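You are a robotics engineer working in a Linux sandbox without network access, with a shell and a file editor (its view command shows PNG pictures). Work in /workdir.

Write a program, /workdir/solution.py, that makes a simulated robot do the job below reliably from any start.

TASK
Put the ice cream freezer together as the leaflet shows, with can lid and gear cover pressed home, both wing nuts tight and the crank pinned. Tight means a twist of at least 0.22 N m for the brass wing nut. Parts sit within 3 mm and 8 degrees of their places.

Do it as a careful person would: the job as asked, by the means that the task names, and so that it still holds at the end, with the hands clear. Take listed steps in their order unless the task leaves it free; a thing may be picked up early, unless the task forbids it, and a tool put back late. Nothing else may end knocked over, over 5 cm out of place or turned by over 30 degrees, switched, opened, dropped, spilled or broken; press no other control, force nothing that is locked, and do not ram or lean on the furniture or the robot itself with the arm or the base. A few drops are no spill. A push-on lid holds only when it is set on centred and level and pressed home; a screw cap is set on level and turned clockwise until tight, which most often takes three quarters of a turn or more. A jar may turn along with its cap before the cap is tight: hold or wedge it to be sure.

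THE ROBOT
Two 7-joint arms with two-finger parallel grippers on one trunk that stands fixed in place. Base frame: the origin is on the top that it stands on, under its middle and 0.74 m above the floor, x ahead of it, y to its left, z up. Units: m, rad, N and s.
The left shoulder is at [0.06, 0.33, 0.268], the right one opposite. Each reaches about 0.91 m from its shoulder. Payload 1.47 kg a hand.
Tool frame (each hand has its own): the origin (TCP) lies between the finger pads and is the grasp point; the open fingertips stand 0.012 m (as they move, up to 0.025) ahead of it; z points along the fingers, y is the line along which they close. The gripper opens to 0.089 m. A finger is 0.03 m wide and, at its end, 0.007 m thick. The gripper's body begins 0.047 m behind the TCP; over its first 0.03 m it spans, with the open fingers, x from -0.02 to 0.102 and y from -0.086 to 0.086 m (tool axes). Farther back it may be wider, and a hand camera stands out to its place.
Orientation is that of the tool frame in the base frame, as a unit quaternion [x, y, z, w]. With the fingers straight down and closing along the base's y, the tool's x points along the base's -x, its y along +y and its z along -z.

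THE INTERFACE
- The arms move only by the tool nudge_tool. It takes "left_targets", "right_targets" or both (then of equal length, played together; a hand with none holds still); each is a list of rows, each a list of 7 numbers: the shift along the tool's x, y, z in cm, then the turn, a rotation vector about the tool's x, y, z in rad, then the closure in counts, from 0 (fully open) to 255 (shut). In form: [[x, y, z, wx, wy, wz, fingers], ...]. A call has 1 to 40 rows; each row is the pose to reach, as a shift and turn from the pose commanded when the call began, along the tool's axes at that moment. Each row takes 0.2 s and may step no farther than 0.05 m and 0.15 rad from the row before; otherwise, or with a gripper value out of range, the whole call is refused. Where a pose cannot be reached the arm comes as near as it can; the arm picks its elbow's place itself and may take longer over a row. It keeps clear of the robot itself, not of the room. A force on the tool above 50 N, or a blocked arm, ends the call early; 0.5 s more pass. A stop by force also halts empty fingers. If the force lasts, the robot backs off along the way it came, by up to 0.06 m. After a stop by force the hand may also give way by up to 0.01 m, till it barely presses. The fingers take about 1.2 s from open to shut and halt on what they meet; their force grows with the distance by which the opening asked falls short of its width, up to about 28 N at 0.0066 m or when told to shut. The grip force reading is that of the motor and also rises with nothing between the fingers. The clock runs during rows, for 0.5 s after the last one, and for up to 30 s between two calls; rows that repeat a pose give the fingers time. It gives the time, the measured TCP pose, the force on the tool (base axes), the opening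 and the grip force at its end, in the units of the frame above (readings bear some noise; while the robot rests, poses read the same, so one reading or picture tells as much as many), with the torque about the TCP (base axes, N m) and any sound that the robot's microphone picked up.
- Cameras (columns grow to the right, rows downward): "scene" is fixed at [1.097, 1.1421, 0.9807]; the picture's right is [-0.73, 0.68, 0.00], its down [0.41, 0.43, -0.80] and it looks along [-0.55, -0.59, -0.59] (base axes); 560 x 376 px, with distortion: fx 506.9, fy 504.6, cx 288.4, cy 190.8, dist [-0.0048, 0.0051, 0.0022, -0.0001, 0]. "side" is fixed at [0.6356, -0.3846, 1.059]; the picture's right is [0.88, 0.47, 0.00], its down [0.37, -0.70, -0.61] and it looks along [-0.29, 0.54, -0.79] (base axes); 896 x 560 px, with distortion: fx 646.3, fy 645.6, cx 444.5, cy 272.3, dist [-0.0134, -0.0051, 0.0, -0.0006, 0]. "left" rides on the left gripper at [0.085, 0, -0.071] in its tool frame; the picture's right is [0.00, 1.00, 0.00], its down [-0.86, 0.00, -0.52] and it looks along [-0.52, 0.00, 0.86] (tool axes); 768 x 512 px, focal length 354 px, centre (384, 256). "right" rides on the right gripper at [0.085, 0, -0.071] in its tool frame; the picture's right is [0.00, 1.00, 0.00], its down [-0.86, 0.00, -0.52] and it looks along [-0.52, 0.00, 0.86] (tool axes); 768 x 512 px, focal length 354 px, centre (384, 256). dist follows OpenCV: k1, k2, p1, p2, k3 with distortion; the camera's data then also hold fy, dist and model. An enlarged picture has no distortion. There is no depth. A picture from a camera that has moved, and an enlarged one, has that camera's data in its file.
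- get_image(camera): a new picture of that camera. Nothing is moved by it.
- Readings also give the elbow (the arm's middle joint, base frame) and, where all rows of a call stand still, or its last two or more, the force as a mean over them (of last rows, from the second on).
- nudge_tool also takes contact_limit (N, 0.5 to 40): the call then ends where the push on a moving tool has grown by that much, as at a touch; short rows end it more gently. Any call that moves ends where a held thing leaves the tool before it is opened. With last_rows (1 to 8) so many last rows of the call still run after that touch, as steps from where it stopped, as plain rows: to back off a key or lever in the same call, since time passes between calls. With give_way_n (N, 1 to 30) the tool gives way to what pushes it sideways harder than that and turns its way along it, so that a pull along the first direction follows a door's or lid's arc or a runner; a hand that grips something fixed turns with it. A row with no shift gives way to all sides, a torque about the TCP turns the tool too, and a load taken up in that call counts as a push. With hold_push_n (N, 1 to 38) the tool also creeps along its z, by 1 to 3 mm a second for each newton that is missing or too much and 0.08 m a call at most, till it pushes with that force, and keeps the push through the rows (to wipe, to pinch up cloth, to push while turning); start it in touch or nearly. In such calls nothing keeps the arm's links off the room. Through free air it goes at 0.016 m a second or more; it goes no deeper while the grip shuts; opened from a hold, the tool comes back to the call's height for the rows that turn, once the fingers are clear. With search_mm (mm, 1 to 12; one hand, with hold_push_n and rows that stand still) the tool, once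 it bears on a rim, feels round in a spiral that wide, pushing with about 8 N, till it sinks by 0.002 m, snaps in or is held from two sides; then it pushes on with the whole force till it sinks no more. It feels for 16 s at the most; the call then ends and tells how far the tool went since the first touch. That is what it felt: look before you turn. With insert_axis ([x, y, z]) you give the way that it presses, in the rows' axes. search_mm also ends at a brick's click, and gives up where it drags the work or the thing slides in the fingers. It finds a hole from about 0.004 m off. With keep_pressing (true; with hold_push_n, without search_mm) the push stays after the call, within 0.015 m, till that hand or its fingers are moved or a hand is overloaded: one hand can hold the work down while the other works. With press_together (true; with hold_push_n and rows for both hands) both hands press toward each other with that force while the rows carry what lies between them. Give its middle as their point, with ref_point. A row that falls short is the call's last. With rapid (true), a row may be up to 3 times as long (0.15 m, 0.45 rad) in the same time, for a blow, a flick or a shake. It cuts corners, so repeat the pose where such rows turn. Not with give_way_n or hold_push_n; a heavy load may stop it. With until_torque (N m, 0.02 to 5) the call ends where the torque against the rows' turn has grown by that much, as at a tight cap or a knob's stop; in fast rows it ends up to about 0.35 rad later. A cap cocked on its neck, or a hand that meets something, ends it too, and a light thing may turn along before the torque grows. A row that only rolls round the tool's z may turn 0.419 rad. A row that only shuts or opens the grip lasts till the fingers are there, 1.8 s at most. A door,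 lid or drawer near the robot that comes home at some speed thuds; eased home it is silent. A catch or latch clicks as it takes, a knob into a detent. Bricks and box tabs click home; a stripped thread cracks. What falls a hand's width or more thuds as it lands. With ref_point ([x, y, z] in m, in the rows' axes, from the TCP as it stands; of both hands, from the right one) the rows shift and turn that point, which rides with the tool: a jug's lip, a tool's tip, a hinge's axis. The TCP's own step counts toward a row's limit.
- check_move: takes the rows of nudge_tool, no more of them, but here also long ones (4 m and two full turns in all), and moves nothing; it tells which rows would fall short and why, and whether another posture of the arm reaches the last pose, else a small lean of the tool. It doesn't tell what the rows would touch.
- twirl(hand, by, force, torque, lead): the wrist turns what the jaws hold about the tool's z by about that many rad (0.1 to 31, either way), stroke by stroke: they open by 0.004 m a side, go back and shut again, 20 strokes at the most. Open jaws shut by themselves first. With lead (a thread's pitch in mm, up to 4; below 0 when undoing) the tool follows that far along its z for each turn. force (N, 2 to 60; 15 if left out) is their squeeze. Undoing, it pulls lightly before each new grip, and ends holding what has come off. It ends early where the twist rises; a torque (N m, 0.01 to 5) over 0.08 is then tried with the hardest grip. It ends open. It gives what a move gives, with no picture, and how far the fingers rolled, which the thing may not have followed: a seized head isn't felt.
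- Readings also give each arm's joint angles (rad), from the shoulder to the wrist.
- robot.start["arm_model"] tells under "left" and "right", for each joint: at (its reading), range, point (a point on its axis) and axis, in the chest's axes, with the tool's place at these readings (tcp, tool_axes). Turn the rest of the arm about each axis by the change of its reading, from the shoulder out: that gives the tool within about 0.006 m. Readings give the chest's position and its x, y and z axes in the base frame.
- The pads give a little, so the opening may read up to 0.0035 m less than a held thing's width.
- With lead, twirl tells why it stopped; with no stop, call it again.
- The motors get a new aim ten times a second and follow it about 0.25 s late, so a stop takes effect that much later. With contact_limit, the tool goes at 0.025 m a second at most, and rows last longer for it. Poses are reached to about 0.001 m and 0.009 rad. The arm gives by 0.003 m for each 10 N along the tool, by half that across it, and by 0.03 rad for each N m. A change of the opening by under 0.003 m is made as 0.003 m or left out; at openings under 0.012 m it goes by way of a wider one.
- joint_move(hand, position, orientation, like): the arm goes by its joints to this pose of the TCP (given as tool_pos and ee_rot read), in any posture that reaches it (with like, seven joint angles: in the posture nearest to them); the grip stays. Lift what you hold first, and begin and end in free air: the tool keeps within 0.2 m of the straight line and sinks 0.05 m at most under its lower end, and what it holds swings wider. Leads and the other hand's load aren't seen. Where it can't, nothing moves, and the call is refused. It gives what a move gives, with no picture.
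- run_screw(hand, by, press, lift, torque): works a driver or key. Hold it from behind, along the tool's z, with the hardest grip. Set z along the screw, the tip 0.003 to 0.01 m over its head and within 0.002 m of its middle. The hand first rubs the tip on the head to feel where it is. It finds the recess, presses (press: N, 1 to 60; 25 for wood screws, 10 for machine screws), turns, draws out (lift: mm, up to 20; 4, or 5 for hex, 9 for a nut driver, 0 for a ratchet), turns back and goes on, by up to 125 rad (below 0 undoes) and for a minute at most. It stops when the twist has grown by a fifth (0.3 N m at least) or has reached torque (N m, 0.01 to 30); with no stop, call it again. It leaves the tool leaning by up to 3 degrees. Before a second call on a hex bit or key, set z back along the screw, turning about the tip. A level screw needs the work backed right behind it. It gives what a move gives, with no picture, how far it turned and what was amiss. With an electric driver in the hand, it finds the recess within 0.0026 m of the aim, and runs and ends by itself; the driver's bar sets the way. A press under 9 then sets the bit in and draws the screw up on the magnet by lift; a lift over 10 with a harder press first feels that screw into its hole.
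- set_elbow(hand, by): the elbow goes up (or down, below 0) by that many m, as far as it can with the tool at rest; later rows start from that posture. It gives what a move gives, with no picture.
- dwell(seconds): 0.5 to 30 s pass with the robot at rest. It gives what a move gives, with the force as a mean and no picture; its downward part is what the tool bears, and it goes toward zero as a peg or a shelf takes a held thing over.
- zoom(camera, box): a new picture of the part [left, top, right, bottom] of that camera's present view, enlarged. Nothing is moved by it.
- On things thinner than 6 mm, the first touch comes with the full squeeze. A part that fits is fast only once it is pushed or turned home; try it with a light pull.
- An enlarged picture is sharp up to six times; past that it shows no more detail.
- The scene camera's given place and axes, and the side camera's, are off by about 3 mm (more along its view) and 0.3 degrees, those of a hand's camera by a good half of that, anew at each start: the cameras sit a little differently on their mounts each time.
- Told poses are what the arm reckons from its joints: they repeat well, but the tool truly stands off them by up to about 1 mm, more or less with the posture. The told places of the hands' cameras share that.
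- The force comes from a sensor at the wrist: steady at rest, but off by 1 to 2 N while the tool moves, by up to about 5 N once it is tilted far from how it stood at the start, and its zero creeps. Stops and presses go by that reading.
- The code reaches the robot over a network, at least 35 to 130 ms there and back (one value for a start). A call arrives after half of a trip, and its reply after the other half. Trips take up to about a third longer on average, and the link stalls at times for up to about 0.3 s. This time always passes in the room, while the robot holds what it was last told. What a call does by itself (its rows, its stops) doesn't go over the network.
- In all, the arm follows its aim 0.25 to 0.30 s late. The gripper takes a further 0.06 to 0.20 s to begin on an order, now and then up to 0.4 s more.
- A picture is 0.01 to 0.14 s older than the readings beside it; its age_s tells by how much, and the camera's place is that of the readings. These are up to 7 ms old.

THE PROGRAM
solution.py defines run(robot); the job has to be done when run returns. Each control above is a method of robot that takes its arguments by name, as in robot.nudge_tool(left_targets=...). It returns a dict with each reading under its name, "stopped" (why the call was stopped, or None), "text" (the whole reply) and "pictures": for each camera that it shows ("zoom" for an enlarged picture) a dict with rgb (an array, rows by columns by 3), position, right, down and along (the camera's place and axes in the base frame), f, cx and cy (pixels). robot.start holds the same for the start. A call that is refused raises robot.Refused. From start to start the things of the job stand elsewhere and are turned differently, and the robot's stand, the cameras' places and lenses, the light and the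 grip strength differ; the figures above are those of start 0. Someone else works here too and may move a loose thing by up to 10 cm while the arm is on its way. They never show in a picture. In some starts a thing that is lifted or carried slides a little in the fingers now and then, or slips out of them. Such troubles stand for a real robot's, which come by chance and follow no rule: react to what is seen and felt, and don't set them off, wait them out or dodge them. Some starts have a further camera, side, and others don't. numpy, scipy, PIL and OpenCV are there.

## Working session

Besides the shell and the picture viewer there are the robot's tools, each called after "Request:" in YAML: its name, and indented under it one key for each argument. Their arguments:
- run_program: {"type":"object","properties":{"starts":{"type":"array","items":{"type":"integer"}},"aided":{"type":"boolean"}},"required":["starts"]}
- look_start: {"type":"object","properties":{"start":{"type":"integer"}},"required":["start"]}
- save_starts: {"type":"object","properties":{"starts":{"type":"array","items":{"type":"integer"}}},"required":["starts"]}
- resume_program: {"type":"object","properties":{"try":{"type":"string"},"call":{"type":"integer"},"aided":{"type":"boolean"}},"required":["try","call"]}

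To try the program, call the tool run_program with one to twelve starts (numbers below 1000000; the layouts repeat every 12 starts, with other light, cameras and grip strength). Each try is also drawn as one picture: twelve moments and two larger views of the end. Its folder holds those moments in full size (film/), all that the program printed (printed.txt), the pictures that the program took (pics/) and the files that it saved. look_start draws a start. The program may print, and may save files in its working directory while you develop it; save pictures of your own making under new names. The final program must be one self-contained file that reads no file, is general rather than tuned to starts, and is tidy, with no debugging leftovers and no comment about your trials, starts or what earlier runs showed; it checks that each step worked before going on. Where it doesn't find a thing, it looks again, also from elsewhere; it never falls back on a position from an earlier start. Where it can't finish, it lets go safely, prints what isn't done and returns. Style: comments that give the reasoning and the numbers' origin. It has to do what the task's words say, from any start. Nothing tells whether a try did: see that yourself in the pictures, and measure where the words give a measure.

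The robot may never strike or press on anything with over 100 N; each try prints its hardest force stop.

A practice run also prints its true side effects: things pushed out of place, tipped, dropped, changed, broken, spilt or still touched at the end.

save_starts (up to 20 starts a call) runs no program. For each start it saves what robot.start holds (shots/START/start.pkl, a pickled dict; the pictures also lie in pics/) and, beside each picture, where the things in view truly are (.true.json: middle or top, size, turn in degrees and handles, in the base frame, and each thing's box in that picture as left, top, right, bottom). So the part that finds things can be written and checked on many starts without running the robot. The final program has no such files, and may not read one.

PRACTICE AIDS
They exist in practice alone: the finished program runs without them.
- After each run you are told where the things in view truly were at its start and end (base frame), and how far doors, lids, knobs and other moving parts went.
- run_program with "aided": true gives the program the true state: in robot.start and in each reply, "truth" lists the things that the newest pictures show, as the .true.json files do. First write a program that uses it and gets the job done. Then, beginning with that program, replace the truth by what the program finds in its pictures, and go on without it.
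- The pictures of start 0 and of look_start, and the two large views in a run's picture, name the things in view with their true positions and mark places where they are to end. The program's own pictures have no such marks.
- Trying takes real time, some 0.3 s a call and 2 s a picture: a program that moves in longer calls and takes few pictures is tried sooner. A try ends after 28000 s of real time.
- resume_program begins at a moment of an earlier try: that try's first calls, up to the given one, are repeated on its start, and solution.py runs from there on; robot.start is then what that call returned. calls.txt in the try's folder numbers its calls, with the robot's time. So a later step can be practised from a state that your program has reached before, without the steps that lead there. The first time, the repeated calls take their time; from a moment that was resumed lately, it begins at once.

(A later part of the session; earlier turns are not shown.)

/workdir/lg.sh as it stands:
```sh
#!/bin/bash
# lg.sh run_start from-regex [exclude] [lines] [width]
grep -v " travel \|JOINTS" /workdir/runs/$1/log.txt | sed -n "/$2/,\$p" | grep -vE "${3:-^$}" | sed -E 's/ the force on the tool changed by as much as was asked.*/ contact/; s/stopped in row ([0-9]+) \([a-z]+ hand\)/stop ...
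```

```bash
cd /workdir && grep -nE "TUBMOVE|PRINT|RESULT|slide_tub|INSTALL" runs/039_start73/log.txt | cut -c1-170; ./lg.sh 039_start73 "TUBMOVE" "fit#|detect" 14; echo; grep -E "PLAN|PRINT|left the tool|SHORT|heard" runs/039_start72/log.txt | sed -n '/crank/,$p' | sed -E 's/F \[.*\] w=/w=/' | cut -c1-150; ./lg.sh 039_start77 "INSTALL dasher" "" 90
```

```text
20:TUBMOVE [ 31. -26.   0.] 20 deg 2.8s
28:30 t=50.9 slide_tub r [358.1 250.6 194.4] F [-3.5  0.9 -0.4] M [-0.03  0.14  0.17] w=10.8 {'contact_limit': 25} 
51:#### INSTALL can
92:RESULT can in tub [ 0.4  0.2 24. ] [  0.1   0.1 -60.2] t=161 wall 421 cpu 64 mem 406
93:#### INSTALL dasher
141:RESULT dasher in can [-0.5 -1.2  4.4] [ -0.1   0.  -30. ] t=247 wall 517 cpu 71 mem 406
142:#### INSTALL lid
201:RESULT lid in can [  0.4   0.5 146.3] [-0.  -0.1 -0.5] t=363 wall 667 cpu 100 mem 406
202:#### INSTALL frame
242:RESULT frame in tub [  0.1  -0.5 200.4] [0.1 0.  0.2] t=428 wall 743 cpu 109 mem 406
243:#### INSTALL nut 1
291:PRINT the nut 1 is not where it was; trying again
414:RESULT nut 1 in tub [-106.5   -0.   209.7] [ 0.7 -0.2 45.5] t=779 wall 1287 cpu 224 mem 406
415:#### INSTALL nut 2
548:PRINT the nut 2 is not where it was; trying again
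626:RESULT nut 2 in tub [105.3  -0.1 210.2] [  0.7   0.7 -17.2] t=1133 wall 1739 cpu 250 mem 406
627:#### INSTALL gear
660:RESULT gear in frame [ 0.3  0.4 10.3] [ -0.1   0.1 -90. ] t=1186 wall 1802 cpu 257 mem 406
661:#### INSTALL cover
699:RESULT cover in frame [-0.  -0.1 26.4] [ -0.1  -0.1 -59.9] t=1239 wall 1875 cpu 261 mem 406
700:#### INSTALL crank
807:RESULT crank in frame [ -0.2 109.6  21.5] [-2.4 -0.1  0.4] t=1414 wall 2119 cpu 281 mem 406
808:#### INSTALL pin
838:RESULT pin in frame [  0.4 126.4   4. ] [ -0.    0.3 -29.9] t=1465 wall 2187 cpu 290 mem 406
839:PRINT the freezer is put together
TUBMOVE [31. -26. 0.] 20 deg 2.8s
21 t=38.0 jaws r [436.7 123.1 474.5] F [0.7 -0.2 0.] Mz 0.07 w=34.3 
25 t=42.7 close_in r [314.6 249.9 229.9] F [0.2 0.1 0.1] Mz 0. w=34.3 
28 t=46.4 close_in r [312.9 251.7 194.9] F [0.3 -0.2 0.1] Mz 0. w=34.3 cl6 
29 t=47.8 jaws r [312.9 251.4 195.1] F [-0.9 1.4 -0.1] Mz 0.02 w=10.8 
30 t=50.9 slide_tub r [358.1 250.6 194.4] F [-3.5 0.9 -0.4] Mz 0.17 w=10.8 cl25 
31 t=52.4 jaws r [360.7 250.4 195.3] F [0.5 0.3 -0.1] Mz 0.01 w=34.3 
32 t=53.8 release r [362.4 250.3 215.] F [0.5 0.1 0.] Mz 0. w=34.3 
33 t=54.8 release r [365.5 247.9 264.5] F [0.5 -0.2 -0.5] Mz 0.01 w=34.3 
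WALL [1. 0. 0.] -0.23 [-121. 595. 134.]
SURVEY lost [] t=66
#### INSTALL can
PLAN can cost 3.2 right grip 1 stop False 3.9s
43 t=99.3 jaws r [459. -559.8 455.7] F [1.2 0.3 0.] Mz -0.02 w=25.7 

PLAN crank cost 12.4 left grip 11 stop [459. 457.  10.] 4.8s
680 t=1218.3 lift l [346.3 524.5  72.1] w=0.0  stopped in row 4 (left hand): the held thing left the tool; the commanded pose is now the measured one
PRINT the crank is not where it was; trying again
PLAN crank cost 13.1 left grip 11 stop [480. 463.  10.] 3.5s
PLAN crank cost 6.1 left grip 0 stop False 0.4s
735 t=1315.4 travel l [232.1 442.1 221.7] w=0.0  heard: thud | stopped in row 13 (left hand): the held thing left the tool; the commanded pose is now 
PRINT the crank is not where it was; trying again
PLAN crank cost 8.5 left grip 7 stop [325. 637.  10.] 3.1s
PLAN crank cost 4.0 left grip 1 stop False 0.3s
817 t=1434.5 sight l [222.6 432.9 234.8] w=0.0  heard: thud | stopped in row 4 (left hand): the held thing left the tool; the commanded pose is now th
PRINT the crank is not where it was; trying again
PLAN crank cost 11.9 left grip 4 stop [380. -23.  10.] 6.2s
PLAN crank cost 5.2 left grip 4 stop [381. -22.  10.] 3.0s
PLAN crank cost 4.9 left grip 3 stop False 0.4s
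912 t=1573.8 travel l [423.2   6.3  84.6] w=0.0  stopped in row 4 (left hand): the held thing left the tool; the commanded pose is now the measured on
PRINT the crank is not where it was; trying again
PLAN crank cost 14.0 left grip 17 stop [315.  -2.  13.] 22.8s
PLAN crank cost 11.0 right grip 7 stop [318.   7.  10.] 3.6s
PLAN crank cost 6.5 right grip 7 stop [318.   6.  10.] 2.9s
PLAN crank cost 6.0 left grip 2 stop False 0.4s
1011 t=1746.9 travel l [324.8   6.7 128.3] w=0.0  stopped in row 5 (left hand): the held thing left the tool; the commanded pose is now the measured o
PRINT the crank is not where it was; trying again
PLAN crank cost 19.2 left grip 9 stop [300. -30.  13.] 32.9s
PLAN crank cost 17.6 right grip 7 stop [303. -24.  10.] 19.1s
PLAN crank cost 14.3 left grip 0 stop False 2.5s
SHORT crank -2.487 lean [0. 0. 0.]
PLAN crank cost 20.4 left grip 4 stop [240. -43.  10.] 8.9s
PLAN crank cost 13.8 left grip 1 stop False 4.4s
SHORT crank -0.9706 lean [0. 0. 0.]
PLAN pin cost 5.0 left grip 2 stop False 7.7s
SHORT pin 0.6117 lean [0. 0. 0.]
PRINT the freezer is put together
#### INSTALL dasher
PLAN dasher cost 2.5 left grip 2 stop False 4.7s
82 t=168.0 jaws l [325.9 212.3 258.] F [0. -0.1 -0.3] Mz -0.01 w=28.8 
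 fit#18 locate dasher n=1 q=[0.73] d= [-0.29 2.07 0.15] r= [0.15 0.04 0.68]
87 t=173.8 close_in l [333. -141.3 72.2] F [0.2 0.1 0.9] Mz 0.02 w=28.8 
 fit#19 locate dasher n=1 q=[0.68] d= [0.27 0.04 0.18] r= [0.01 -0.12 -0.01]
90 t=177.4 close_in l [335.3 -121.5 42.3] F [-0.2 0.4 0.4] Mz -0.02 w=28.8 cl6 
91 t=178.8 jaws l [335.2 -121.5 42.3] F [-0.6 0.4 0.5] Mz 0.01 w=8.7 
92 t=180.4 lift l [335. -121.7 82.4] F [-0.1 0.3 -1.3] Mz 0. w=8.7 
 fit#20 rate dasher n=1 q=[0.66] d= [0.27 0.09 0.14] r= [-0.05 0.31 -0.22]
 fit#21 rate dasher n=1 q=[0.69] d= [0.47 0.08 0.89] r= [-0.26 0.09 -0.28]
94 t=186.1 upend l [343. -30.9 231.3] F [0.4 -0.6 -2.4] Mz -0.06 w=8.7 
 fit#22 rate dasher n=1 q=[0.56] d= [-0.23 0.12 0.01] r= [0.1 0.16 -0.29]
 fit#23 rate dasher n=1 q=[0.59] d= [-0.48 0.19 0.12] r= [0.06 0.07 -0.25]
111 t=207.0 sight l [370.8 237.7 429.3] F [0.3 -0.1 -2.] Mz -0.03 w=8.7 
114 t=210.7 sight l [250.2 317.1 429.] F [0.7 0. -1.8] Mz -0.04 w=8.7 
117 t=213.6 sight l [290.4 236.6 429.5] F [0.9 -0.3 -2.2] Mz -0.12 w=8.7 
 fit#24 sight can n=2 q=[0.85 0.16] d= [1.14 -0.33 -0.23] r= [0.06 -0.03 -0.]
118 t=216.3 insert l [291.3 236. 382.] F [0.8 -0.4 -2.] Mz -0.12 w=8.7 cl10 
 fit#25 rate dasher n=1 q=[0.44] d= [0.21 -0.04 0.06] r= [0.13 -1.01 -0.54]
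 fit#26 rate dasher n=1 q=[0.49] d= [-0.57 -0.14 -1.13] r= [0.07 -2.68 -0.27]
120 t=217.8 insert l [291.1 236.1 374.4] F [0.9 -0.3 -2.] Mz -0.1 w=8.7 
121 t=222.6 insert l [291.1 236.7 354.1] F [0.6 -0.1 -0.6] Mz -0.12 w=8.7 cl5 stop21: contact
122 t=223.9 insert l [291.3 237. 353.9] F [0.9 -0.2 -0.8] Mz -0.13 w=8.7 cl5 stop4: contact
 fit#27 rate dasher n=1 q=[0.47] d= [-0.13 0.04 -0.21] r= [-0.07 -0.7 -0.05]
 fit#28 rate dasher n=1 q=[0.52] d= [-0.51 -0.05 -1.25] r= [-0.08 -1.64 0.01]
124 t=241.3 insert l [290. 236. 352.9] F [1.5 0.7 6.3] Mz -0.03 w=8.7 {'hold_push_n': 7, 'search_mm': 3, 'insert_axis': [0.8268984355255409, -0.0018224657002548022, 0.562
125 t=242.7 insert l [290. 235.5 353.] F [0.7 -0.5 -2.1] Mz -0.11 w=8.7 cl5 stop4: contact
SHORT dasher 133.6 lean [0. 0. 0.]
PRINT the dasher does not go home; trying again
126 t=247.3 mount l [289.4 234.9 429.3] F [0.9 -0.4 -2.3] Mz -0.14 w=8.7 
 fit#29 rate dasher n=1 q=[0.46] d= [0.23 -0.13 0.02] r= [0.08 -1.18 -0.42]
 fit#30 rate dasher n=1 q=[0.51] d= [-0.17 -0. -1.02] r= [-0.13 -2.19 -0.14]
132 t=258.0 sight l [373.8 263.3 429.5] F [0.3 0.4 -1.6] Mz 0.02 w=8.7 
135 t=261.7 sight l [293.2 143.1 469.8] F [0.4 0.4 -1.4] Mz 0.04 w=8.7 
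138 t=264.6 sight l [293.1 222.5 429.5] F [1.1 0.4 -1.6] Mz 0.12 w=8.7 
 fit#31 sight can n=2 q=[0.88 0.67] d= [-1.58 -0.95 0.07] r= [0.01 0. 0.]
139 t=267.4 insert l [291.5 221.2 383.1] F [1.1 0.2 -1.5] Mz 0.1 w=8.7 cl10 
 fit#32 rate dasher n=1 q=[0.49] d= [-0.04 -0.06 -0.02] r= [-0.02 -0.27 0.11]
 fit#33 rate dasher n=1 q=[0.54] d= [-0.71 0.03 -0.9] r= [-0.12 -1.14 0.1]
141 t=268.8 insert l [291.7 221. 374.8] F [1.2 0.6 -1.4] Mz 0.13 w=8.7 
142 t=273.7 insert l [291.9 221.1 354.3] F [1.2 0.5 0.5] Mz 0.11 w=8.7 cl5 stop22: contact
143 t=275.0 insert l [292.3 220.9 354.2] F [1.3 0.3 0.6] Mz 0.1 w=8.7 cl5 stop4: contact
 fit#34 rate dasher n=1 q=[0.26] d= [-0.1 0.27 -0.52] r= [0.69 0.73 -0.87]
 fit#35 rate dasher n=1 q=[0.31] d= [-0.04 0.07 -4.15] r= [-0.06 -2.39 -0.97]
 fit#36 rate dasher n=1 q=[0.36] d= [0.08 0.27 -2.31] r= [0.53 -0. -0.69]
 fit#37 rate dasher n=1 q=[0.27] d= [0.01 0.09 -1.87] r= [0.35 -8.66 -0.3]
 fit#38 rate dasher n=1 q=[0.34] d= [-0.11 0.07 -4.42] r= [-0.02 5.9 -0.54]
 fit#39 rate dasher n=1 q=[0.34] d= [0.34 0.14 -2.23] r= [0.72 -17.96 -0.54]
 fit#40 rate dasher n=1 q=[0.19] d= [-0.11 0.2 -8.] r= [0.72 -2.75 0.78]
 fit#41 rate dasher n=1 q=[0.23] d= [0.63 0.01 -1.16] r= [0.45 -19.16 0.67]
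 fit#42 rate dasher n=1 q=[0.18] d= [0.06 0.07 -0.4] r= [1.12 4.76 0.6]
 fit#43 rate dasher n=1 q=[0.19] d= [0.65 0.07 0.05] r= [0.03 -17.63 0.36]
 fit#44 rate dasher n=1 q=[0.19] d= [-0.24 0.25 -9.79] r= [1.14 12.47 0.6]
 fit#45 rate dasher n=1 q=[0.16] d= [0.1 -0.06 -0.76] r= [-0.38 -2.97 0.1]
 fit#46 rate dasher n=1 q=[0.18] d= [-0.01 -0.2 3.02] r= [-0.71 -4.25 -1.01]
 fit#47 rate dasher n=1 q=[0.15] d= [-0.02 -0.11 8.42] r= [0.49 10.66 0.73]
 fit#48 rate dasher n=1 q=[0.17] d= [0.03 0.06 1.92] r= [0.18 -2.74 0.37]
 fit#49 rate dasher n=1 q=[0.12] d= [0.01 -0.04 5.13] r= [0.21 8.69 0.53]
 fit#50 rate dasher n=1 q=[0.14] d= [-0.07 0.16 6.03] r= [0.56 -6.31 1.47]
 fit#51 rate dasher n=1 q=[0.14] d= [0.03 -0.14 1.39] r= [-0.12 2.79 0.86]
 fit#52 rate dasher n=1 q=[0.13] d= [-0.04 -0.02 2.73] r= [0.09 -4.26 -0.1]
 fit#53 rate dasher n=1 q=[0.09] d= [-0.04 0.13 -1.78] r= [-0.11 -2.7 -0.88]
 fit#54 rate dasher n=1 q=[0.09] d= [-0.02 0.04 0.63] r= [0.09 -1.42 -0.03]
 fit#55 rate dasher n=1 q=[0.15] d= [-0.13 -0.28 -8.19] r= [-0.39 -12.03 1.64]
 fit#56 rate dasher n=1 q=[0.12] d= [0.01 -0.07 -2.11] r= [-0.08 3.37 -0.01]
 fit#57 rate dasher n=1 q=[0.4] d= [0.04 0.16 -0.03] r= [-0.05 -0.02 -0.09]
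146 t=290.2 insert l [293.6 217.8 341.3] F [1.4 0.2 0.3] Mz 0.17 w=8.7 {'hold_push_n': 7, 'search_mm': 3, 'insert_axis': [0.8012984177111343, -0.0006706116081505578, 0.59
147 t=291.6 insert l [293.7 217.6 340.4] F [1.5 0.3 -0.1] Mz 0.12 w=8.7 cl5 stop4: contact
148 t=292.9 insert l [293.5 217.4 340.3] F [1.4 0.4 -0.1] Mz 0.14 w=8.7 cl5 stop4: contact
SHORT dasher 121.4 lean [0. 0. 0.]
PRINT the dasher does not go home; trying again
149 t=298.1 mount l [292.3 218.4 428.8] F [1. 0.6 -1.6] Mz 0.12 w=8.7 
 fit#58 rate dasher n=1 q=[0.27] d= [0.21 -0.11 0.07] r= [-0.52 -0.44 -1.]
 fit#59 rate dasher n=1 q=[0.29] d= [0.16 -0.11 -1.75] r= [-0.79 -2.39 -0.79]
 fit#60 rate dasher n=1 q=[0.33] d= [0.1 0.05 -0.63] r= [-0.77 -1.41 -1.27]
 fit#61 rate dasher n=1 q=[0.35] d= [0.06 -0.01 0.33] r= [-0.04 -8.96 -0.19]
 fit#62 rate dasher n=1 q=[0.35] d= [0.06 -0.2 -0.79] r= [-0.55 7.1 -1.34]
 fit#63 rate dasher n=1 q=[0.25] d= [0.35 0.08 0.57] r= [-0.29 -16.35 -0.08]
 fit#64 rate dasher n=1 q=[0.13] d= [-0.02 0.02 -1.98] r= [0.34 -2.15 0.22]
 fit#65 rate dasher n=1 q=[0.19] d= [0.53 -0.11 0.8] r= [-0.81 -23.54 0.14]
 fit#66 rate dasher n=1 q=[0.14] d= [-0.03 -0.05 -8.46] r= [0.2 3.76 0.36]
 fit#67 rate dasher n=1 q=[0.22] d= [-0. 0.12 2.75] r= [0.25 -0.26 -0.]
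 fit#68 rate dasher n=1 q=[0.17] d= [-0.1 -0.07 -9.46] r= [-0.39 11.31 -0.07]
 fit#69 rate dasher n=1 q=[0.1] d= [0.69 0.14 10.23] r= [0.97 -5.61 -0.24]
 fit#70 rate dasher n=1 q=[0.13] d= [-0.01 -0.07 -1.32] r= [-0.25 1.03 -0.29]
 fit#71 rate dasher n=1 q=[0.19] d= [-0.01 0.25 6.67] r= [0.12 8.82 -1.45]
 fit#72 rate dasher n=1 q=[0.14] d= [0.07 0.16 4.92] r= [0.27 -11.68 0.68]
 fit#73 rate dasher n=1 q=[0.12] d= [-0.05 -0.22 4.6] r= [-0.06 10.06 1.52]
 fit#74 rate dasher n=1 q=[0.18] d= [-0.01 -0.11 3.43] r= [0.39 -3.84 1.21]
```

```bash
cd /workdir && sed -n 505,575p runs/039_start73/log.txt | grep -v "JOINTS" | sed -E 's/ the force on the tool changed by as much as was asked.*/ contact/; s/ +/ /g' | cut -c1-210; grep -h "SHORT crank\|RESULT crank" runs/03[69]*/log.txt | cut -c1-70 | paste - - | cut -c1-130
```

```text
 fit#121 screw nut n=1 q=[0.79] d= [ 0.06 -0.04 -0.29] r= [ 0.04 0.02 -0.03]
505 t=944.0 screw l [377.6 324.5 240.5] F [-0.6 0.1 0. ] M [-0.04 -0.07 0.01] w=55.9 
506 t=945.6 jaws l [377.8 324.2 240.6] F [ 0.5 -1.5 0.4] M [-0.02 -0.03 0.01] w=18.0 
507 t=948.4 stroke l [376.8 324.1 240. ] F [-4. -1.6 3.8] M [-0.03 -0.03 0.04] w=18.0 {'hold_push_n': 3, 'until_torque': 0.1} 
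508 t=950.3 jaws l [376.8 324.1 239.9] F [-0.6 -0.2 0.1] M [ 0.02 -0.08 0. ] w=55.9 
 fit#122 screw nut n=1 q=[0.75] d= [-0.04 0.38 -0.22] r= [-0. 0. 0.16]
511 t=955.6 screw l [376.5 324.9 240.3] F [-0.4 -0.1 -0.6] M [ 0.01 -0.06 0.01] w=55.9 
512 t=957.3 jaws l [376.9 324.3 240.1] F [-0.6 0.1 -0.2] M [-0.08 -0.09 0.01] w=18.0 
513 t=960.5 stroke l [377.3 324.7 239.5] F [-1.6 1. 2.6] M [-0.03 -0.02 0.05] w=18.0 {'hold_push_n': 3, 'until_torque': 0.1} 
514 t=962.0 jaws l [377.5 324.6 238.8] F [-0.6 0.4 -0.1] M [-0.08 -0.08 0.01] w=55.9 
 fit#123 screw nut n=1 q=[0.81] d= [-0.01 0.28 0.27] r= [ 0. -0.02 0.07]
517 t=967.3 screw l [376.6 325.1 240.1] F [-0.6 -0.1 0.2] M [-0.01 -0.08 0.01] w=55.9 
518 t=968.9 jaws l [376.7 324.6 239.9] F [ 0.3 -1.9 0. ] M [-0.09 -0.14 0.01] w=18.0 
519 t=976.6 stroke l [377.4 325.2 239.2] F [-1.3 1.1 2.7] M [ 0.02 -0.04 0.04] w=18.0 {'hold_push_n': 3, 'until_torque': 0.1} 
520 t=978.3 jaws l [377. 324.4 237.7] F [-0.9 0.4 0.3] M [-0.08 -0.12 0.01] w=55.9 
 fit#124 screw nut n=1 q=[0.76] d= [-0.12 -0.07 -0.21] r= [0.22 0.1 0.84]
523 t=983.6 screw l [376.1 325. 239.1] F [-0.7 0.1 0.1] M [-0.03 -0.08 0.02] w=55.9 
524 t=985.2 jaws l [376.6 324.5 239. ] F [ 1.1 -1.4 0.1] M [-0.06 -0.12 0.02] w=18.0 
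525 t=993.0 stroke l [377.7 325.2 238.5] F [1.8 0.9 2. ] M [ 0.03 -0.16 0.06] w=18.0 {'hold_push_n': 3, 'until_torque': 0.1} 
526 t=994.4 jaws l [376.3 325.1 237.6] F [-0.5 -0.6 0. ] M [ 0.08 -0.07 0.02] w=55.9 
 fit#125 screw nut n=1 q=[0.73] d= [ 0.08 0.17 -0.03] r= [ 0.27 -0.01 0.55]
529 t=999.7 screw l [377.1 325.6 238.7] F [-1.2 0.3 0.2] M [-0.07 -0.16 0.02] w=55.9 
530 t=1001.5 jaws l [377.3 325.2 238.8] F [ 0. -2.1 -0.1] M [-0.08 -0.17 0.02] w=18.0 
531 t=1009.4 stroke l [377.1 325.2 238.2] F [-0.7 0.5 0.8] M [ 0. -0.12 -0.07] w=18.0 {'hold_push_n': 3, 'until_torque': 0.1} stopped in row 27 (left hand): the torque grew by the amount asked; the commanded po
532 t=1010.8 jaws l [377.3 325.2 238. ] F [-1.3 0.3 -0.1] M [-0.06 -0.19 0.02] w=55.9 
 fit#126 screw nut n=1 q=[0.76] d= [-0.02 0.33 -0.2 ] r= [0.27 0.02 1.69]
535 t=1016.0 screw l [377.1 326. 238.4] F [-1.1 0. 0. ] M [-0.02 -0.15 0.02] w=55.9 
536 t=1017.6 jaws l [377.3 325.5 238.3] F [-0.1 -1.9 -0.3] M [-0.02 -0.15 0.02] w=18.0 
537 t=1019.5 stroke l [377.5 325.6 238.1] F [-0.2 -0.3 -0.7] M [ 0.04 -0.01 0.01] w=31.2 {'hold_push_n': 3, 'until_torque': 0.1} stopped in row 5 (left hand): the torque grew by the amount asked; the commanded 
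538 t=1020.8 stroke l [377.4 325.4 237.7] F [-0.8 0. -0.3] M [-0.02 -0.11 0.01] w=0.0 
539 t=1022.0 stroke l [377.4 325.4 237.7] F [-0.9 -0.1 0.1] M [ 0. -0.12 0.02] w=0.0 
540 t=1023.2 stroke l [377.3 325.4 237.7] F [-0.7 -0.8 -0.2] M [ 0.1 -0.1 0.01] w=0.0 
541 t=1024.5 stroke l [377.3 325.4 237.7] F [-1. 0.1 -0.1] M [-0.02 -0.14 0.02] w=0.0 
542 t=1025.7 stroke l [377.3 325.4 237.6] F [-0.4 0.3 -0.2] M [-0.06 -0.05 0.01] w=0.0 
543 t=1026.9 stroke l [377.3 325.4 237.6] F [-1. -0.2 -0.2] M [ 0.02 -0.14 0.01] w=0.0 
544 t=1028.2 stroke l [377.5 325.3 237.4] F [-0.9 0. -0.1] M [-0.01 -0.12 0.01] w=0.0 
545 t=1029.5 stroke l [377.5 325.3 237.4] F [-0.9 0.2 -0.1] M [-0.05 -0.12 0.01] w=0.0 
546 t=1035.1 stroke l [377. 325.9 234.6] F [-0.6 1.7 2.5] M [ 0.03 -0.19 0.04] w=0.0 {'hold_push_n': 3, 'until_torque': 0.1} 
547 t=1036.7 jaws l [376.9 325.9 233.7] F [-0.7 0. -0.4] M [-0.02 -0.09 0.02] w=55.9 
 fit#127 screw nut n=1 q=[0.08] d= [ 0.15 -0.52 -0.11] r= [0.01 0.01 8.01]
 fit#128 screw nut n=1 q=[0.08] d= [ 0.13 -0.44 -0.07] r= [ 0.02 0.01 -16.66]
 fit#129 screw nut n=1 q=[0.14] d= [-0.17 -0.58 -2.04] r= [ 0.02 -0.01 -21.54]
 fit#130 screw nut n=1 q=[0.08] d= [ 0.04 -0.29 -0.06] r= [ 0. -0. 20.62]
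PRINT the nut 2 is not where it was; trying again
550 t=1041.3 recover l [377. 325.8 282.8] F [-0.8 -0.3 -0.4] M [ 0.03 -0.11 0.01] w=55.9 {'contact_limit': 15} 
551 t=1043.2 travel l [211.7 421. 427.4] F [-0.1 -0.3 -0.5] M [-0.04 0. 0.02] w=55.9 
552 t=1044.7 jaws l [211.6 420.7 427.3] F [-0.1 -0.2 -0.4] M [-0.05 -0.01 0.03] w=88.8 
555 t=1047.7 travel l [273.4 461.1 410.7] F [ 0.1 -0.1 -0.8] M [-0.12 0. 0.01] w=88.8 
 fit#131 examine frame n=2 q=[0.09 0.06] d= [ 0.45 1.53 -0.08] r= [ 0.03 -0.02 3.92]
558 t=1050.7 travel l [284.6 360.6 444.2] F [-0.2 0. -0.6] M [-0.07 0.02 0.01] w=88.8 
560 t=1052.6 travel l [178.4 360.5 452.6] F [-0.3 0.2 -0.3] M [-0.08 -0.03 0.03] w=88.8 
 detect frame 2 (0,) [] 0.2s
562 t=1054.6 travel l [285.3 253.8 453.7] F [-0.8 0.3 -0.8] M [-0.08 -0.06 0.03] w=88.8 
 detect frame 3 (0,) [] 0.2s
564 t=1056.3 travel l [363.9 371.6 447.4] F [-0.5 -0.2 0. ] M [-0.02 -0.06 0.04] w=88.8 
 detect frame 3 (0,) [array([314., 385., 217.])] 0.4s
566 t=1058.7 travel l [297.8 511.1 410.1] F [ 0. 0.2 -0.4] M [-0.1 -0.01 0.03] w=88.8 
569 t=1062.2 travel l [382.9 481.9 415.4] F [-0.1 0.3 -0.8] M [-0.16 0.01 0.04] w=88.8 
 fit#132 examine frame n=2 q=[0.56 0.61] d= [ 0.11 0.73 -0.02] r= [ 0.22 -0.05 -0.07]
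572 t=1065.1 travel l [449.9 384.7 299.7] F [-0.3 0.1 -0.8] M [-0.12 -0.01 0.05] w=88.8 
575 t=1067.9 travel l [475.9 336.6 303.6] F [-0.9 0. -1.2] M [-0.06 0.02 0.02] w=88.8 
 fit#133 examine nut n=2 q=[0.14 0.17] d= [-0.71 -0.02 0.23] r= [-0. -0.1 -0.18]
 fit#134 examine nut n=2 q=[0.19 0.21] d= [-0.55 0.06 0.7 ] r= [-0.95 -2.57 -1.7 ]
 fit#135 examine nut n=2 q=[0.16 0.1 ] d= [ 1.96 1.81 -0.42] r= [ 0.08 -0.13 -0.11]
 fit#136 examine nut n=2 q=[0.27 0.15] d= [-0.47 0.16 -6.58] r= [ -1.03 -0.23 -11.99]
 fit#137 examine nut n=2 q=[0.19 0.12] d= [-0.75 -0.04 0.19] r= [-0.03 -0.14 -2.76]
 fit#138 examine nut n=2 q=[0.25 0.16] d= [-1.02 -0.03 -0.85] r= [ 4.74 -0.55 -0.61]
 fit#139 examine nut n=2 q=[0.16 0.05] d= [1.74 1.12 0.22] r= [ 0.05 -0.21 -2.67]
 fit#140 examine nut n=2 q=[0.21 0.2 ] d= [-0.6 0. -7.35] r= [ 1.85 -1.67 13.98]
 fit#141 examine nut n=2 q=[0.21 0.13] d= [-1.05 -0.35 -0.04] r= [0.1 0.21 0.95]
 fit#142 examine nut n=2 q=[0.26 0.13] d= [-1.03 -0.56 -0.05] r= [5.15 2.22 2.28]
SHORT crank -0.2632 lean [0. 0. 0.]	RESULT crank in frame [  0.1 109.5  20.2] [-0.3 -0.3  0.3] t=1180 wall
SHORT crank -2.352 lean [0. 0. 0.]	RESULT crank in frame [  0.  109.3  20.1] [-2.4 -0.1  0.4] t=1230 wall
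SHORT crank -3.413 lean [0. 0. 0.]	RESULT crank in frame [ -0.9 107.8  20.5] [-0.1 -0.1  0.4] t=1160 wall
SHORT crank -0.2232 lean [0. 0. 0.]	RESULT crank in frame [  0.1 109.7  20.8] [-1.7  0.5  0.3] t=1268 wall
SHORT crank 0.7577 lean [0. 0. 0.]	RESULT crank in frame [ -0.7 110.2  19.9] [ 0.2 -0.1 -0.8] t=1722 wall
SHORT crank 0.9435 lean [0. 0. 0.]	RESULT crank in frame [ -0.7 109.4  20.6] [ 0.3  0.1 -0.9] t=1323 wall
SHORT crank -2.612 lean [0. 0. 0.]	RESULT crank in frame [ -0.  107.8  19.5] [ 0.2 -0.4 -0.3] t=1122 wall
SHORT crank -0.3089 lean [0. 0. 0.]	RESULT crank in frame [ -0.1 109.2  19.7] [-0.4 -0.4 -0.1] t=1163 wall
SHORT crank -0.499 lean [0. 0. 0.]	RESULT crank in frame [  0.  109.   19.4] [ 0.2 -0.1 -0.1] t=1535 wall
SHORT crank -0.6574 lean [0. 0. 0.]	RESULT crank in frame [  1.  108.2  18.8] [-0.1  0.1 -0.1] t=1198 wall
SHORT crank -0.6938 lean [0. 0. 0.]	RESULT crank in frame [ -0.1 108.3  19.2] [-1.9 -0.2 -0.3] t=1138 wall
SHORT crank -3.573 lean [0. 0. 0.]	RESULT crank in frame [ -1.6 108.1  20.6] [-1.6 -0.1  0.2] t=1188 wall
SHORT crank -1.345 lean [0. 0. 0.]	RESULT crank in frame [ -0.4 108.4  19.3] [-1.2 -0.2  0.1] t=1361 wall
SHORT crank -2.487 lean [0. 0. 0.]	SHORT crank -0.9706 lean [0. 0. 0.]
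RESULT crank in frame [  0.8 108.2  19. ] [-0.1  0.2 -0.1] t=2137 wall	SHORT crank -2.073 lean [0. 0. 0.]
SHORT crank -1.851 lean [0. 0. 0.]	RESULT crank in frame [ -0.2 109.6  21.5] [-2.4 -0.1  0.4] t=1414 wall
SHORT crank 0.9535 lean [0. 0. 0.]	RESULT crank in frame [  0.5 111.1  22.8] [-2.2  0.  -0. ] t=1138 wall
SHORT crank -0.9118 lean [0. 0. 0.]	RESULT crank in frame [ -0.5 109.6  21.5] [-2.   0.2 -0.1] t=1249 wall
SHORT crank -1.909 lean [0. 0. 0.]	RESULT crank in frame [ -0.3 109.8  20.4] [-0.3 -0.   0.1] t=1424 wall
SHORT crank -0.79 lean [0. 0. 0.]	RESULT crank in frame [ -0.5 109.4  19.6] [-1.7 -0.5  0.2] t=1413 wall
```

```bash
cd /workdir && grep -n "INSTALL nut 2" runs/036_start63/log.txt; grep -n "PRINT" runs/036_start63/log.txt | cut -c1-120; L=$(grep -n "PRINT the nut 2" runs/036_start63/log.txt | head -1 | cut -d: -f1); sed -n "$((L-32)),$((L))p" runs/036_start63/log.txt | grep -v JOINTS | sed -E 's/ +/ /g; s/; the commanded.*//' | cut -c1-200; echo; for d in runs/03[69]*; do grep -E "stroke" $d/log.txt | awk -v d=$d '{match($0,/w=[0-9.]+/); w=substr($0,RSTART+2,RLENGTH-2)+0; if (w>19.5||w<16.5) print d, $0}' | head -3 | sed -E 's/ +/ /g; s/; the commanded.*//' | cut -c1-220; done
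```

```text
414:#### INSTALL nut 2
461:PRINT the nut 2 is not where it was; trying again
631:PRINT the nut 2 is not where it was; trying again
789:PRINT the crank is not where it was; trying again
874:PRINT the pin is not where it was; trying again
915:PRINT the pin lies otherwise than was thought; trying again
961:PRINT the freezer is put together
388 t=675.8 travel l [402.7 513.9 144.2] F [-0.5 -0.1 1.1] M [-0.08 -0.16 -0.04] w=47.9 
389 t=677.0 travel l [422.6 471.8 122.2] F [-0.5 0.2 1. ] M [-0.14 -0.15 -0.03] w=47.9 
390 t=678.0 travel l [422.5 472.4 122.5] F [-0.2 -0.1 1.4] M [-0.08 -0.11 -0.02] w=47.9 
391 t=679.4 travel l [440.4 415.1 96.2] F [-0.5 0.2 1.4] M [-0.1 -0.13 -0.01] w=47.9 
392 t=680.5 travel l [440.9 415.7 96.7] F [-0.6 0.2 1.6] M [-0.1 -0.15 -0.02] w=47.9 
393 t=682.0 travel l [453.8 342.9 72.8] F [-0.5 -0.2 1.1] M [-0.01 -0.1 -0.01] w=47.9 
394 t=683.3 travel l [453.8 343.3 72.3] F [-0.3 -0.1 1.3] M [-0.02 -0.08 -0.01] w=47.9 
395 t=684.5 travel l [458.2 301.1 63.5] F [-0.2 -0.1 0.9] M [ 0. -0.05 0. ] w=47.9 
396 t=685.5 travel l [458.1 301.3 63.3] F [-0.7 -0.2 1.1] M [ 0.02 -0.12 -0.01] w=47.9 
 fit#127 rate nut n=1 q=[0.76] d= [ 0.03 0.03 -0.03] r= [0.23 0.05 0.12]
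 fit#128 rate nut n=1 q=[0.76] d= [ 0.06 0.03 -0.06] r= [0.25 0.05 0.13]
398 t=687.8 lay l [457.3 300.8 30.1] F [-0.4 0. 1.1] M [-0.02 -0.07 0. ] w=47.9 {'contact_limit': 8} 
399 t=690.0 lay l [457.7 300.7 23.6] F [-0.6 -0.2 1.6] M [ 0.01 -0.08 0. ] w=47.9 {'contact_limit': 3} stopped in row 8 (left hand): the force on the tool changed by as much as was asked
400 t=691.2 jaws l [457.7 300.6 23.5] F [-0.6 -0.3 1.6] M [ 0.02 -0.09 0. ] w=59.7 
401 t=692.8 release l [457.6 301. 43.9] F [-0.6 -0.4 1.2] M [ 0.04 -0.1 -0.01] w=59.7 
402 t=693.8 release l [457.3 300.5 94. ] F [-0.5 0. 1.5] M [-0.01 -0.09 0. ] w=59.7 
 fit#129 locate nut n=1 q=[0.77] d= [-0.06 -0.18 0.05] r= [ 0.18 -0.06 0.28]
PLAN nut 2 cost 10.5 left grip 20 stop [458. 291. 0.] 3.7s
405 t=699.5 jaws l [457.4 300.6 93.6] F [-0.4 -0.2 1.2] M [ 0.02 -0.08 0. ] w=59.7 
406 t=702.7 travel l [457. 368.8 298. ] F [-0.4 -0.3 1.3] M [ 0.22 -0.02 0.05] w=59.7 
407 t=704.0 travel l [457.4 369.5 57.7] F [-0.9 -0.2 1.6] M [ 0.26 -0.06 0.12] w=59.7 
 fit#130 locate nut n=1 q=[0.8] d= [-0.51 0.92 0.32] r= [ 0.23 0.06 -0.69]
410 t=706.2 close_in l [457.5 338.7 41.8] F [-0.3 -0.4 1.8] M [ 0.3 -0.01 0.03] w=59.7 
 fit#131 locate nut n=1 q=[0.9] d= [-0.04 -0.06 0.16] r= [-0.32 0.2 0.41]
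413 t=710.0 close_in l [457. 308. 23.8] F [-0.8 -0.3 1.4] M [ 0.24 -0.04 0.09] w=59.7 {'contact_limit': 6} 
414 t=711.4 jaws l [457. 308.1 23.9] F [-0.5 -0.1 2.1] M [ 0.24 -0.03 0.07] w=47.9 
415 t=713.1 lift l [456.5 308. 63.1] F [-0.6 -0.2 1.1] M [ 0.18 -0.02 0.06] w=33.7 stopped in row 5 (left hand): the held thing left the tool
PRINT the nut 2 is not where it was; trying again

runs/036_start59 333 t=568.4 stroke l [175.6 213.7 236.9] F [-1.1 -0.4 0.3] M [ 0. -0.14 0.14] w=16.3 
runs/036_start61 312 t=570.4 stroke l [190.7 253.4 244. ] F [-0.7 0.3 2.9] M [0.09 0.03 0.02] w=16.4 {'hold_push_n': 3, 'until_torque': 0.1} 
runs/036_start61 372 t=693.6 stroke l [186.7 257.7 247.2] F [3.1 4.4 2.3] M [ 0.11 -0.1 0.06] w=6.8 {'hold_push_n': 3, 'until_torque': 0.1} 
runs/036_start63 566 t=976.1 stroke l [409. 228.2 238.2] F [0.1 0.6 2.3] M [-0.1 -0.02 0.03] w=14.8 {'hold_push_n': 3, 'until_torque': 0.1} stopped in row 5 (left hand): the torque grew by the amount asked
runs/036_start63 567 t=977.3 stroke l [408.4 227.7 238.2] F [-0.4 -0.5 1.3] M [ 0.07 -0.08 0. ] w=0.0 
runs/036_start63 568 t=978.5 stroke l [408.5 227.7 238.1] F [-0.2 -0.5 1.6] M [ 0.07 -0.05 0. ] w=0.0 
runs/039_start67 352 t=632.3 stroke r [166.3 204.4 238. ] F [ 0. 0.1 -0.1] M [-0.1 -0.03 0.26] w=16.4 
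runs/039_start70 354 t=644.2 stroke l [178.6 218.4 237.9] F [-0.4 0.2 0.1] M [0.01 0. 0.2 ] w=16.4 
runs/039_start71 359 t=679.8 stroke r [188.7 218. 236.9] F [ 0.1 -0.2 0. ] M [0.13 0.05 0.21] w=16.4 
runs/039_start72 295 t=543.4 stroke l [179.3 219.1 243.8] F [0.1 4.4 3.7] M [ 0.11 -0.01 0.05] w=47.7 {'hold_push_n': 3, 'until_torque': 0.1} 
runs/039_start72 307 t=563.5 stroke l [178.6 220. 243.1] F [0.3 4.2 1.4] M [-0.01 -0.01 0.05] w=47.7 {'hold_push_n': 3, 'until_torque': 0.1} 
runs/039_start72 319 t=584.5 stroke l [178.1 221. 242.6] F [-4.1 1.6 4.4] M [0.03 0.04 0.05] w=47.7 {'hold_push_n': 3, 'until_torque': 0.1} 
runs/039_start73 537 t=1019.5 stroke l [377.5 325.6 238.1] F [-0.2 -0.3 -0.7] M [ 0.04 -0.01 0.01] w=31.2 {'hold_push_n': 3, 'until_torque': 0.1} stopped in row 5 (left hand): the torque grew by the amount asked
runs/039_start73 538 t=1020.8 stroke l [377.4 325.4 237.7] F [-0.8 0. -0.3] M [-0.02 -0.11 0.01] w=0.0 
runs/039_start73 539 t=1022.0 stroke l [377.4 325.4 237.7] F [-0.9 -0.1 0.1] M [ 0. -0.12 0.02] w=0.0 
runs/039_start77 462 t=831.3 stroke l [171.6 220. 238. ] F [-0.5 -0.2 0.9] M [0.02 0.05 0.23] w=16.3 
```

```bash
cd /workdir && for d in runs/03[69]*; do echo "$d"; grep -E "stroke|RESULT nut" $d/log.txt | awk '/RESULT/{print "   "s; s=""; next} {match($0,/M \[[^]]*\]/); m=substr($0,RSTART+3,RLENGTH-4); n=split(m,a," "); match($0,/w=[0-9.]+/); w=substr($0,RSTART+2,RLENGTH-2); if ($0~/hold_push/) {r="|"; if (match($0,/row [0-9]+/)) r="|r" substr($0,RSTART+4,RLENGTH-4) ":"; s=s r a[n]} else s=s " " a[n]}' | sed -E 's/(\|-?0\.0[0-9]*)+\|/…|/g; s/0\././g'; done | cut -c1-200
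```

```text
runs/036_start58
   …|r5:-.12 .17 .19 .2 .31 .19 .28 .42
   …|.…|r27:. .22|r2:.05 .18 .11 .11 .17 .06 .14 .06 .1 .03 .02 .05 -.02 -.05|r4:-.26 -.06 -.03 .08 .34
runs/036_start59
   …|r7:-.14 .08 .11 .14 .31 .28 .27 .29 .38
   …|r27:.05|r5:-.08 .09 .17 .12 .24 .23 .32 .32 .39
runs/036_start60
   …|r5:-.11 .1 .12 .15 .22 .26 .23 .26 .36
   …|r27:-.14 .14 .17 .13 .24 .16 .22|r2:.03 .21 .16 .11 .19 .08 .1 .11 .07|r6:-.19 -.01 .11 .35 .37 .36 .43
runs/036_start61
   …|.…|r9:-.11 .18 .23 .22 .2 .24 .26 .21 .15 .17 .12 .12 .12 .1 .1 .07 .08 -.02|r4:-.27 .04 .23 .35 .5
   …|r27:-.09|r2:-.06 .03 .02 .04 .04 .01 -.05 -.08 .|r3:-.11 .12 .11 .16 .24 .22 .25 .23 .28 .27 .41
runs/036_start62
   …|.…|.…|.…|.…|r27:-.05|r5:-.09 .1 .12 .12 .21 .2 .21 .25
   …|r27:-.08|r6:-.11 .16 .12 .28
runs/036_start63
   …|r27:-.04 .14 .04 .12 .14|r2:.02 .23 .27 .22 .19 .15 .18 .14 .09 .08 .09 .03 .02|r5:-.2 -.07 .09 .32 .37 .42
   …|.1|r5:.03 . . . . .01 . .01 .01|.…|r10:-.12 .1 .08 .19 .21 .24 .27 .29 .3 .38
runs/036_start64
   …|r6:-.16 .2 .19 .24 .21 .25 .31 .34
   …|r27:-.04|r6:-.18 .2 .15 .14 .23 .29
runs/036_start65
   …|r6:-.19 .17 .19 .23 .25 .26 .28 .32 .4
   …|.…|r27:-.14|r6:-.16 .15 .19 .15 .24 .32
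runs/036_start66
runs/036_start69
   …|r27:.|r3:-.04 -.03 -.04 . .02 .01 .06 .07 .07|r2:-.19 .21 .18 .2 .29 .3 .35
   …|r2:-.02 .02 .02 -.01 -.01 -.03 -.08 -.08 .|r3:-.03 .08 .13 .06 .2 .21 .33
runs/039_start67
   …|r27:-.06|r2:-.07 .07 .01 .06 .06 -.01 .04 -.06 -.07|r4:-.06 .15 .22 .26 .19 .27 .33 .32 .33 .39 .44
   …|r27:-.11 .03 .1 .13 .17 .24|r2:.03 .23 .21 .11 .19 .16 .11 .08 .02 .12 .07 -.04 .03|r4:-.24 -.06 .22 .29 .38
runs/039_start68
   …|r27:-.11|r2:-.07 .06 .04 .04 .05 -.01 -.01 -.02 -.05|r3:-.12 .14 .19 .12 .28 .2 .33
   …|r27:-.12|r2:-.06 .08 .09 .06 .02 .01 -.01 -.01 -.09 -.07 -.01|r3:-.14 .12 .2 .14 .17 .16 .24 .21 .34
runs/039_start70
   …|r5:-.07 .07 .1 .16 .2 .22 .22 .32 .33
   …|r27:-.08|r6:-.1 .06 .19 .23 .2 .21 .28 .38
runs/039_start71
   …|r4:-.1 . -.04 .15 .21 .11 .21 .13 .24 .26 .29 .43
   …|r27:-.01 -.01 .17|r2:-.13 .21 .22 .12 .23 .12 .15 .23 .12 .09 .2 .11 .09 .01 .04|r2:-.15 .1 -.01 .01 .03 -.1 -.04 -.01 -.12|r3:-.2 .02 .15 .29 .34
runs/039_start72
   …|r5:-.12 .18 .17 .26 .18 .32 .21 .4
   …|r27:-.06|r6:-.11 .18 .2 .13 .28
runs/039_start73
   …|r4:-.06 . .11 .03 .08 .22 .24 .21 .25 .3 .34
   …|r27:-.07|r5:.01 .01 .02 .01 .02 .01 .01 .01 .01…|r7:-.02 .01 .01 -.03 -.01 .03 . .06 .02|r3:-.09 .06 .09 .22 .14 .21 .26 .3 .31 .32 .35
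runs/039_start74
   …|r27:-.05|r6:-.17 .1 .22 .26
   …|r5:-.13 .14 .18 .14 .15 .24 .22 .31
runs/039_start75
   …|r27:-.12 .09 .13|r2:-.01 .18 .12 .16 .12 .07 .04 .04 .05 .03 .01 .01 .03|r4:-.24 .02 .18 .29 .31 .33
   …|r27:-.07|r3:-.04 .03 . .01 -.02 -.03 .01 .05 .05|r3:-.12 .09 .14 .23 .13 .33
runs/039_start76
   …|.…|r4:-.11 .13 .19 .14 .26 .22 .29 .29 .43
   …|r5:-.11 .12 .18 .21 .23 .19 .32
runs/039_start77
   …|r27:-.04|r2:-.11 .09 .09 .12 .08 .07 .07 .02 .05 -.04|r3:-.21 .24 .11 .23 .22 .23 .32
   …|.…|.…|r27:-.07 .12|r2:. .14 .06 .06 .14 .13 .07 .11 .09 .08 .01 -.03 . -.01 -.01 .02|r2:-.14 .15 .25 .27 .26 .35
```

```bash
cd /workdir && ./lg.sh 039_start72 "^28[0-9] t=" "xx" 42 190; echo; ./lg.sh 036_start61 "^36[5-9] t=" "xx" 16 190
```

```text
281 t=516.2 sight l [98.6 179.1 266.5] F [0.1 -0.1 -0.1] Mz 0.01 w=17.9 
284 t=519.3 sight l [178.9 219.3 267.1] F [-0.5 0.1 0.2] Mz 0.01 w=17.9 
 fit#86 sight tub n=2 q=[0.68 0.61] d= [0.24 -0.14 0.45] r= [0.01 -0.02 0.24]
285 t=520.6 insert l [178.8 219.5 258.1] F [-0.2 0.1 -0.1] Mz 0.02 w=17.9 cl10 
 fit#87 rate nut n=1 q=[0.57] d= [-0. 0.02 0.06] r= [-0.26 -0.31 1.58]
 fit#88 rate nut n=1 q=[0.59] d= [0.01 0.06 -0.11] r= [-0.23 -0.94 1.47]
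287 t=522.2 insert l [178.9 219.2 250.3] F [-0.5 0.3 -0.1] Mz 0.02 w=17.9 
288 t=524.9 insert l [179. 219. 244.7] F [-0.4 -0.4 0.4] Mz 0.01 w=17.9 cl5 stop10: contact
SHORT nut 1 7.81 lean [0. 0. 0.]
289 t=531.8 stroke l [179.3 218.6 243.6] F [-0.8 0.2 3.5] Mz 0.05 w=16.6 {'hold_push_n': 3, 'until_torque': 0.1} 
290 t=533.2 jaws l [179.2 218.8 243.3] F [-0.2 0.1 0.] Mz 0.02 w=56.0 
 fit#89 screw nut n=1 q=[0.74] d= [-0.2 0.1 0.13] r= [0.01 -0.06 17.16]
293 t=538.3 screw l [178.8 218.8 244.] F [-0.6 -0.1 0.1] Mz 0.02 w=56.0 
294 t=539.7 jaws l [179.2 218.7 244.4] F [-0.3 -0.1 0.7] Mz 0.01 w=47.7 
295 t=543.4 stroke l [179.3 219.1 243.8] F [0.1 4.4 3.7] Mz 0.05 w=47.7 {'hold_push_n': 3, 'until_torque': 0.1} 
296 t=545.1 jaws l [179.3 219.1 243.7] F [-0.3 0. 0.1] Mz 0.01 w=56.0 
 fit#90 screw nut n=1 q=[0.31] d= [-0. -0.1 0.08] r= [0.06 -0.05 -6.33]
 fit#91 screw nut n=1 q=[0.77] d= [0. 0.14 -0.1] r= [-0.02 -0.09 34.09]
299 t=548.7 screw l [178.9 219.6 243.6] F [-0.3 0.2 0.3] Mz 0.02 w=56.0 
300 t=550.4 jaws l [178.7 219.4 243.6] F [-1.4 -1.5 0.1] Mz 0.02 w=17.9 
301 t=552.0 stroke l [179.3 219.7 243.4] F [-1.4 1. 2.8] Mz 0.05 w=17.9 {'hold_push_n': 3, 'until_torque': 0.1} 
302 t=553.5 jaws l [179.4 219.7 242.3] F [-0.2 0.4 0.1] Mz 0.02 w=56.0 
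 fit#92 screw nut n=1 q=[0.8] d= [0.08 -0.01 0.27] r= [0.22 -0.08 -0.02]
305 t=558.4 screw l [179. 219.3 243.8] F [-0.5 0.3 -0.1] Mz 0.01 w=56.0 
306 t=560.2 jaws l [178.6 219.4 243.9] F [-0.6 0.3 0.3] Mz 0.01 w=47.7 
307 t=563.5 stroke l [178.6 220. 243.1] F [0.3 4.2 1.4] Mz 0.05 w=47.7 {'hold_push_n': 3, 'until_torque': 0.1} 
308 t=565.2 jaws l [178.6 220.1 243.1] F [-0.2 0.1 0.1] Mz 0.01 w=56.0 
 fit#93 screw nut n=1 q=[0.37] d= [-0.76 0.37 0.68] r= [0.05 0.04 -12.63]
 fit#94 screw nut n=1 q=[0.3] d= [-0.73 0.29 0.72] r= [0.03 0.03 -11.]
 fit#95 screw nut n=1 q=[0.28] d= [-0.3 0.28 0.81] r= [-0.04 0.01 0.33]
 fit#96 screw nut n=1 q=[0.74] d= [-0.76 0.7 0.39] r= [-0.07 -0.04 30.25]
311 t=569.1 screw l [178.8 220.6 243.6] F [-0.4 -0.2 0.1] Mz 0.02 w=56.0 
312 t=570.8 jaws l [178.6 220.1 243.7] F [-1.8 -2.1 0.5] Mz 0.01 w=17.9 
313 t=573.0 stroke l [178.8 220.1 243.4] F [-0.9 1. 3.5] Mz 0.05 w=17.9 {'hold_push_n': 3, 'until_torque': 0.1} 
314 t=574.4 jaws l [178.6 219.9 242.3] F [-0.5 0.4 0.2] Mz 0.01 w=56.0 
 fit#97 screw nut n=1 q=[0.8] d= [0.04 -0.03 0.13] r= [0.33 0.03 -0.03]
317 t=579.4 screw l [178.7 220.9 242.8] F [-0.5 0.1 0.3] Mz 0.01 w=56.0 
318 t=581.2 jaws l [178.1 221. 243.2] F [-0.4 0.2 0.5] Mz 0.02 w=47.7 
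319 t=584.5 stroke l [178.1 221. 242.6] F [-4.1 1.6 4.4] Mz 0.05 w=47.7 {'hold_push_n': 3, 'until_torque': 0.1} 
320 t=585.8 jaws l [178.1 221.1 241.5] F [-0.5 0.3 0.5] Mz 0.02 w=55.7 
 fit#98 screw nut n=1 q=[0.39] d= [-0.57 0.55 0.82] r= [-0. 0. -12.89]
 fit#99 screw nut n=1 q=[0.33] d= [-0.53 0.46 0.87] r= [0. 0.03 6.15]

365 t=668.8 jaws l [188.1 256.4 239.5] F [-3. 1.4 1.3] Mz -0.04 w=16.8 
366 t=678.0 stroke l [186.8 255. 238.7] F [-6.9 -3.7 3.2] Mz 0.02 w=16.8 {'hold_push_n': 3, 'until_torque': 0.1} 
367 t=679.9 jaws l [186.8 255.1 238.6] F [0. -0.4 0.] Mz -0.02 w=56.0 
 fit#90 screw nut n=1 q=[0.25] d= [-0.26 0.93 0.71] r= [0.04 -0.01 -0.17]
 fit#91 screw nut n=1 q=[0.26] d= [-0.22 0.93 0.7] r= [0.02 -0.03 36.02]
 fit#92 screw nut n=1 q=[0.68] d= [-0.16 0.93 0.61] r= [0.12 -0.02 -14.53]
370 t=684.9 screw l [187.4 254.8 240.1] F [-4.7 -5.2 1.2] Mz 0.06 w=57.6 
371 t=686.8 jaws l [189.9 256.4 247.4] F [-0.9 3.2 15.7] Mz 0.02 w=7.6 
372 t=693.6 stroke l [186.7 257.7 247.2] F [3.1 4.4 2.3] Mz 0.06 w=6.8 {'hold_push_n': 3, 'until_torque': 0.1} 
373 t=695.7 jaws l [186. 257.7 246.7] F [-0.7 2.4 -0.7] Mz -0.02 w=56.8 
 fit#93 screw nut n=1 q=[0.17] d= [-0.08 0.32 0.35] r= [-0.02 -0.02 30.05]
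 fit#94 screw nut n=1 q=[0.2] d= [-0.09 0.19 -0.03] r= [-0.01 -0.01 -8.38]
 fit#95 screw nut n=1 q=[0.09] d= [0.14 -0.12 0.46] r= [0.03 0. -55.43]
 fit#96 screw nut n=1 q=[0.18] d= [-0.07 0.34 0.32] r= [-0.04 -0.01 -21.52]
PRINT the nut 1 is not where it was; trying again
376 t=700.1 recover l [185. 255.8 296.4] F [0.4 -0.3 -0.3] Mz -0.01 w=56.4 cl15 
```

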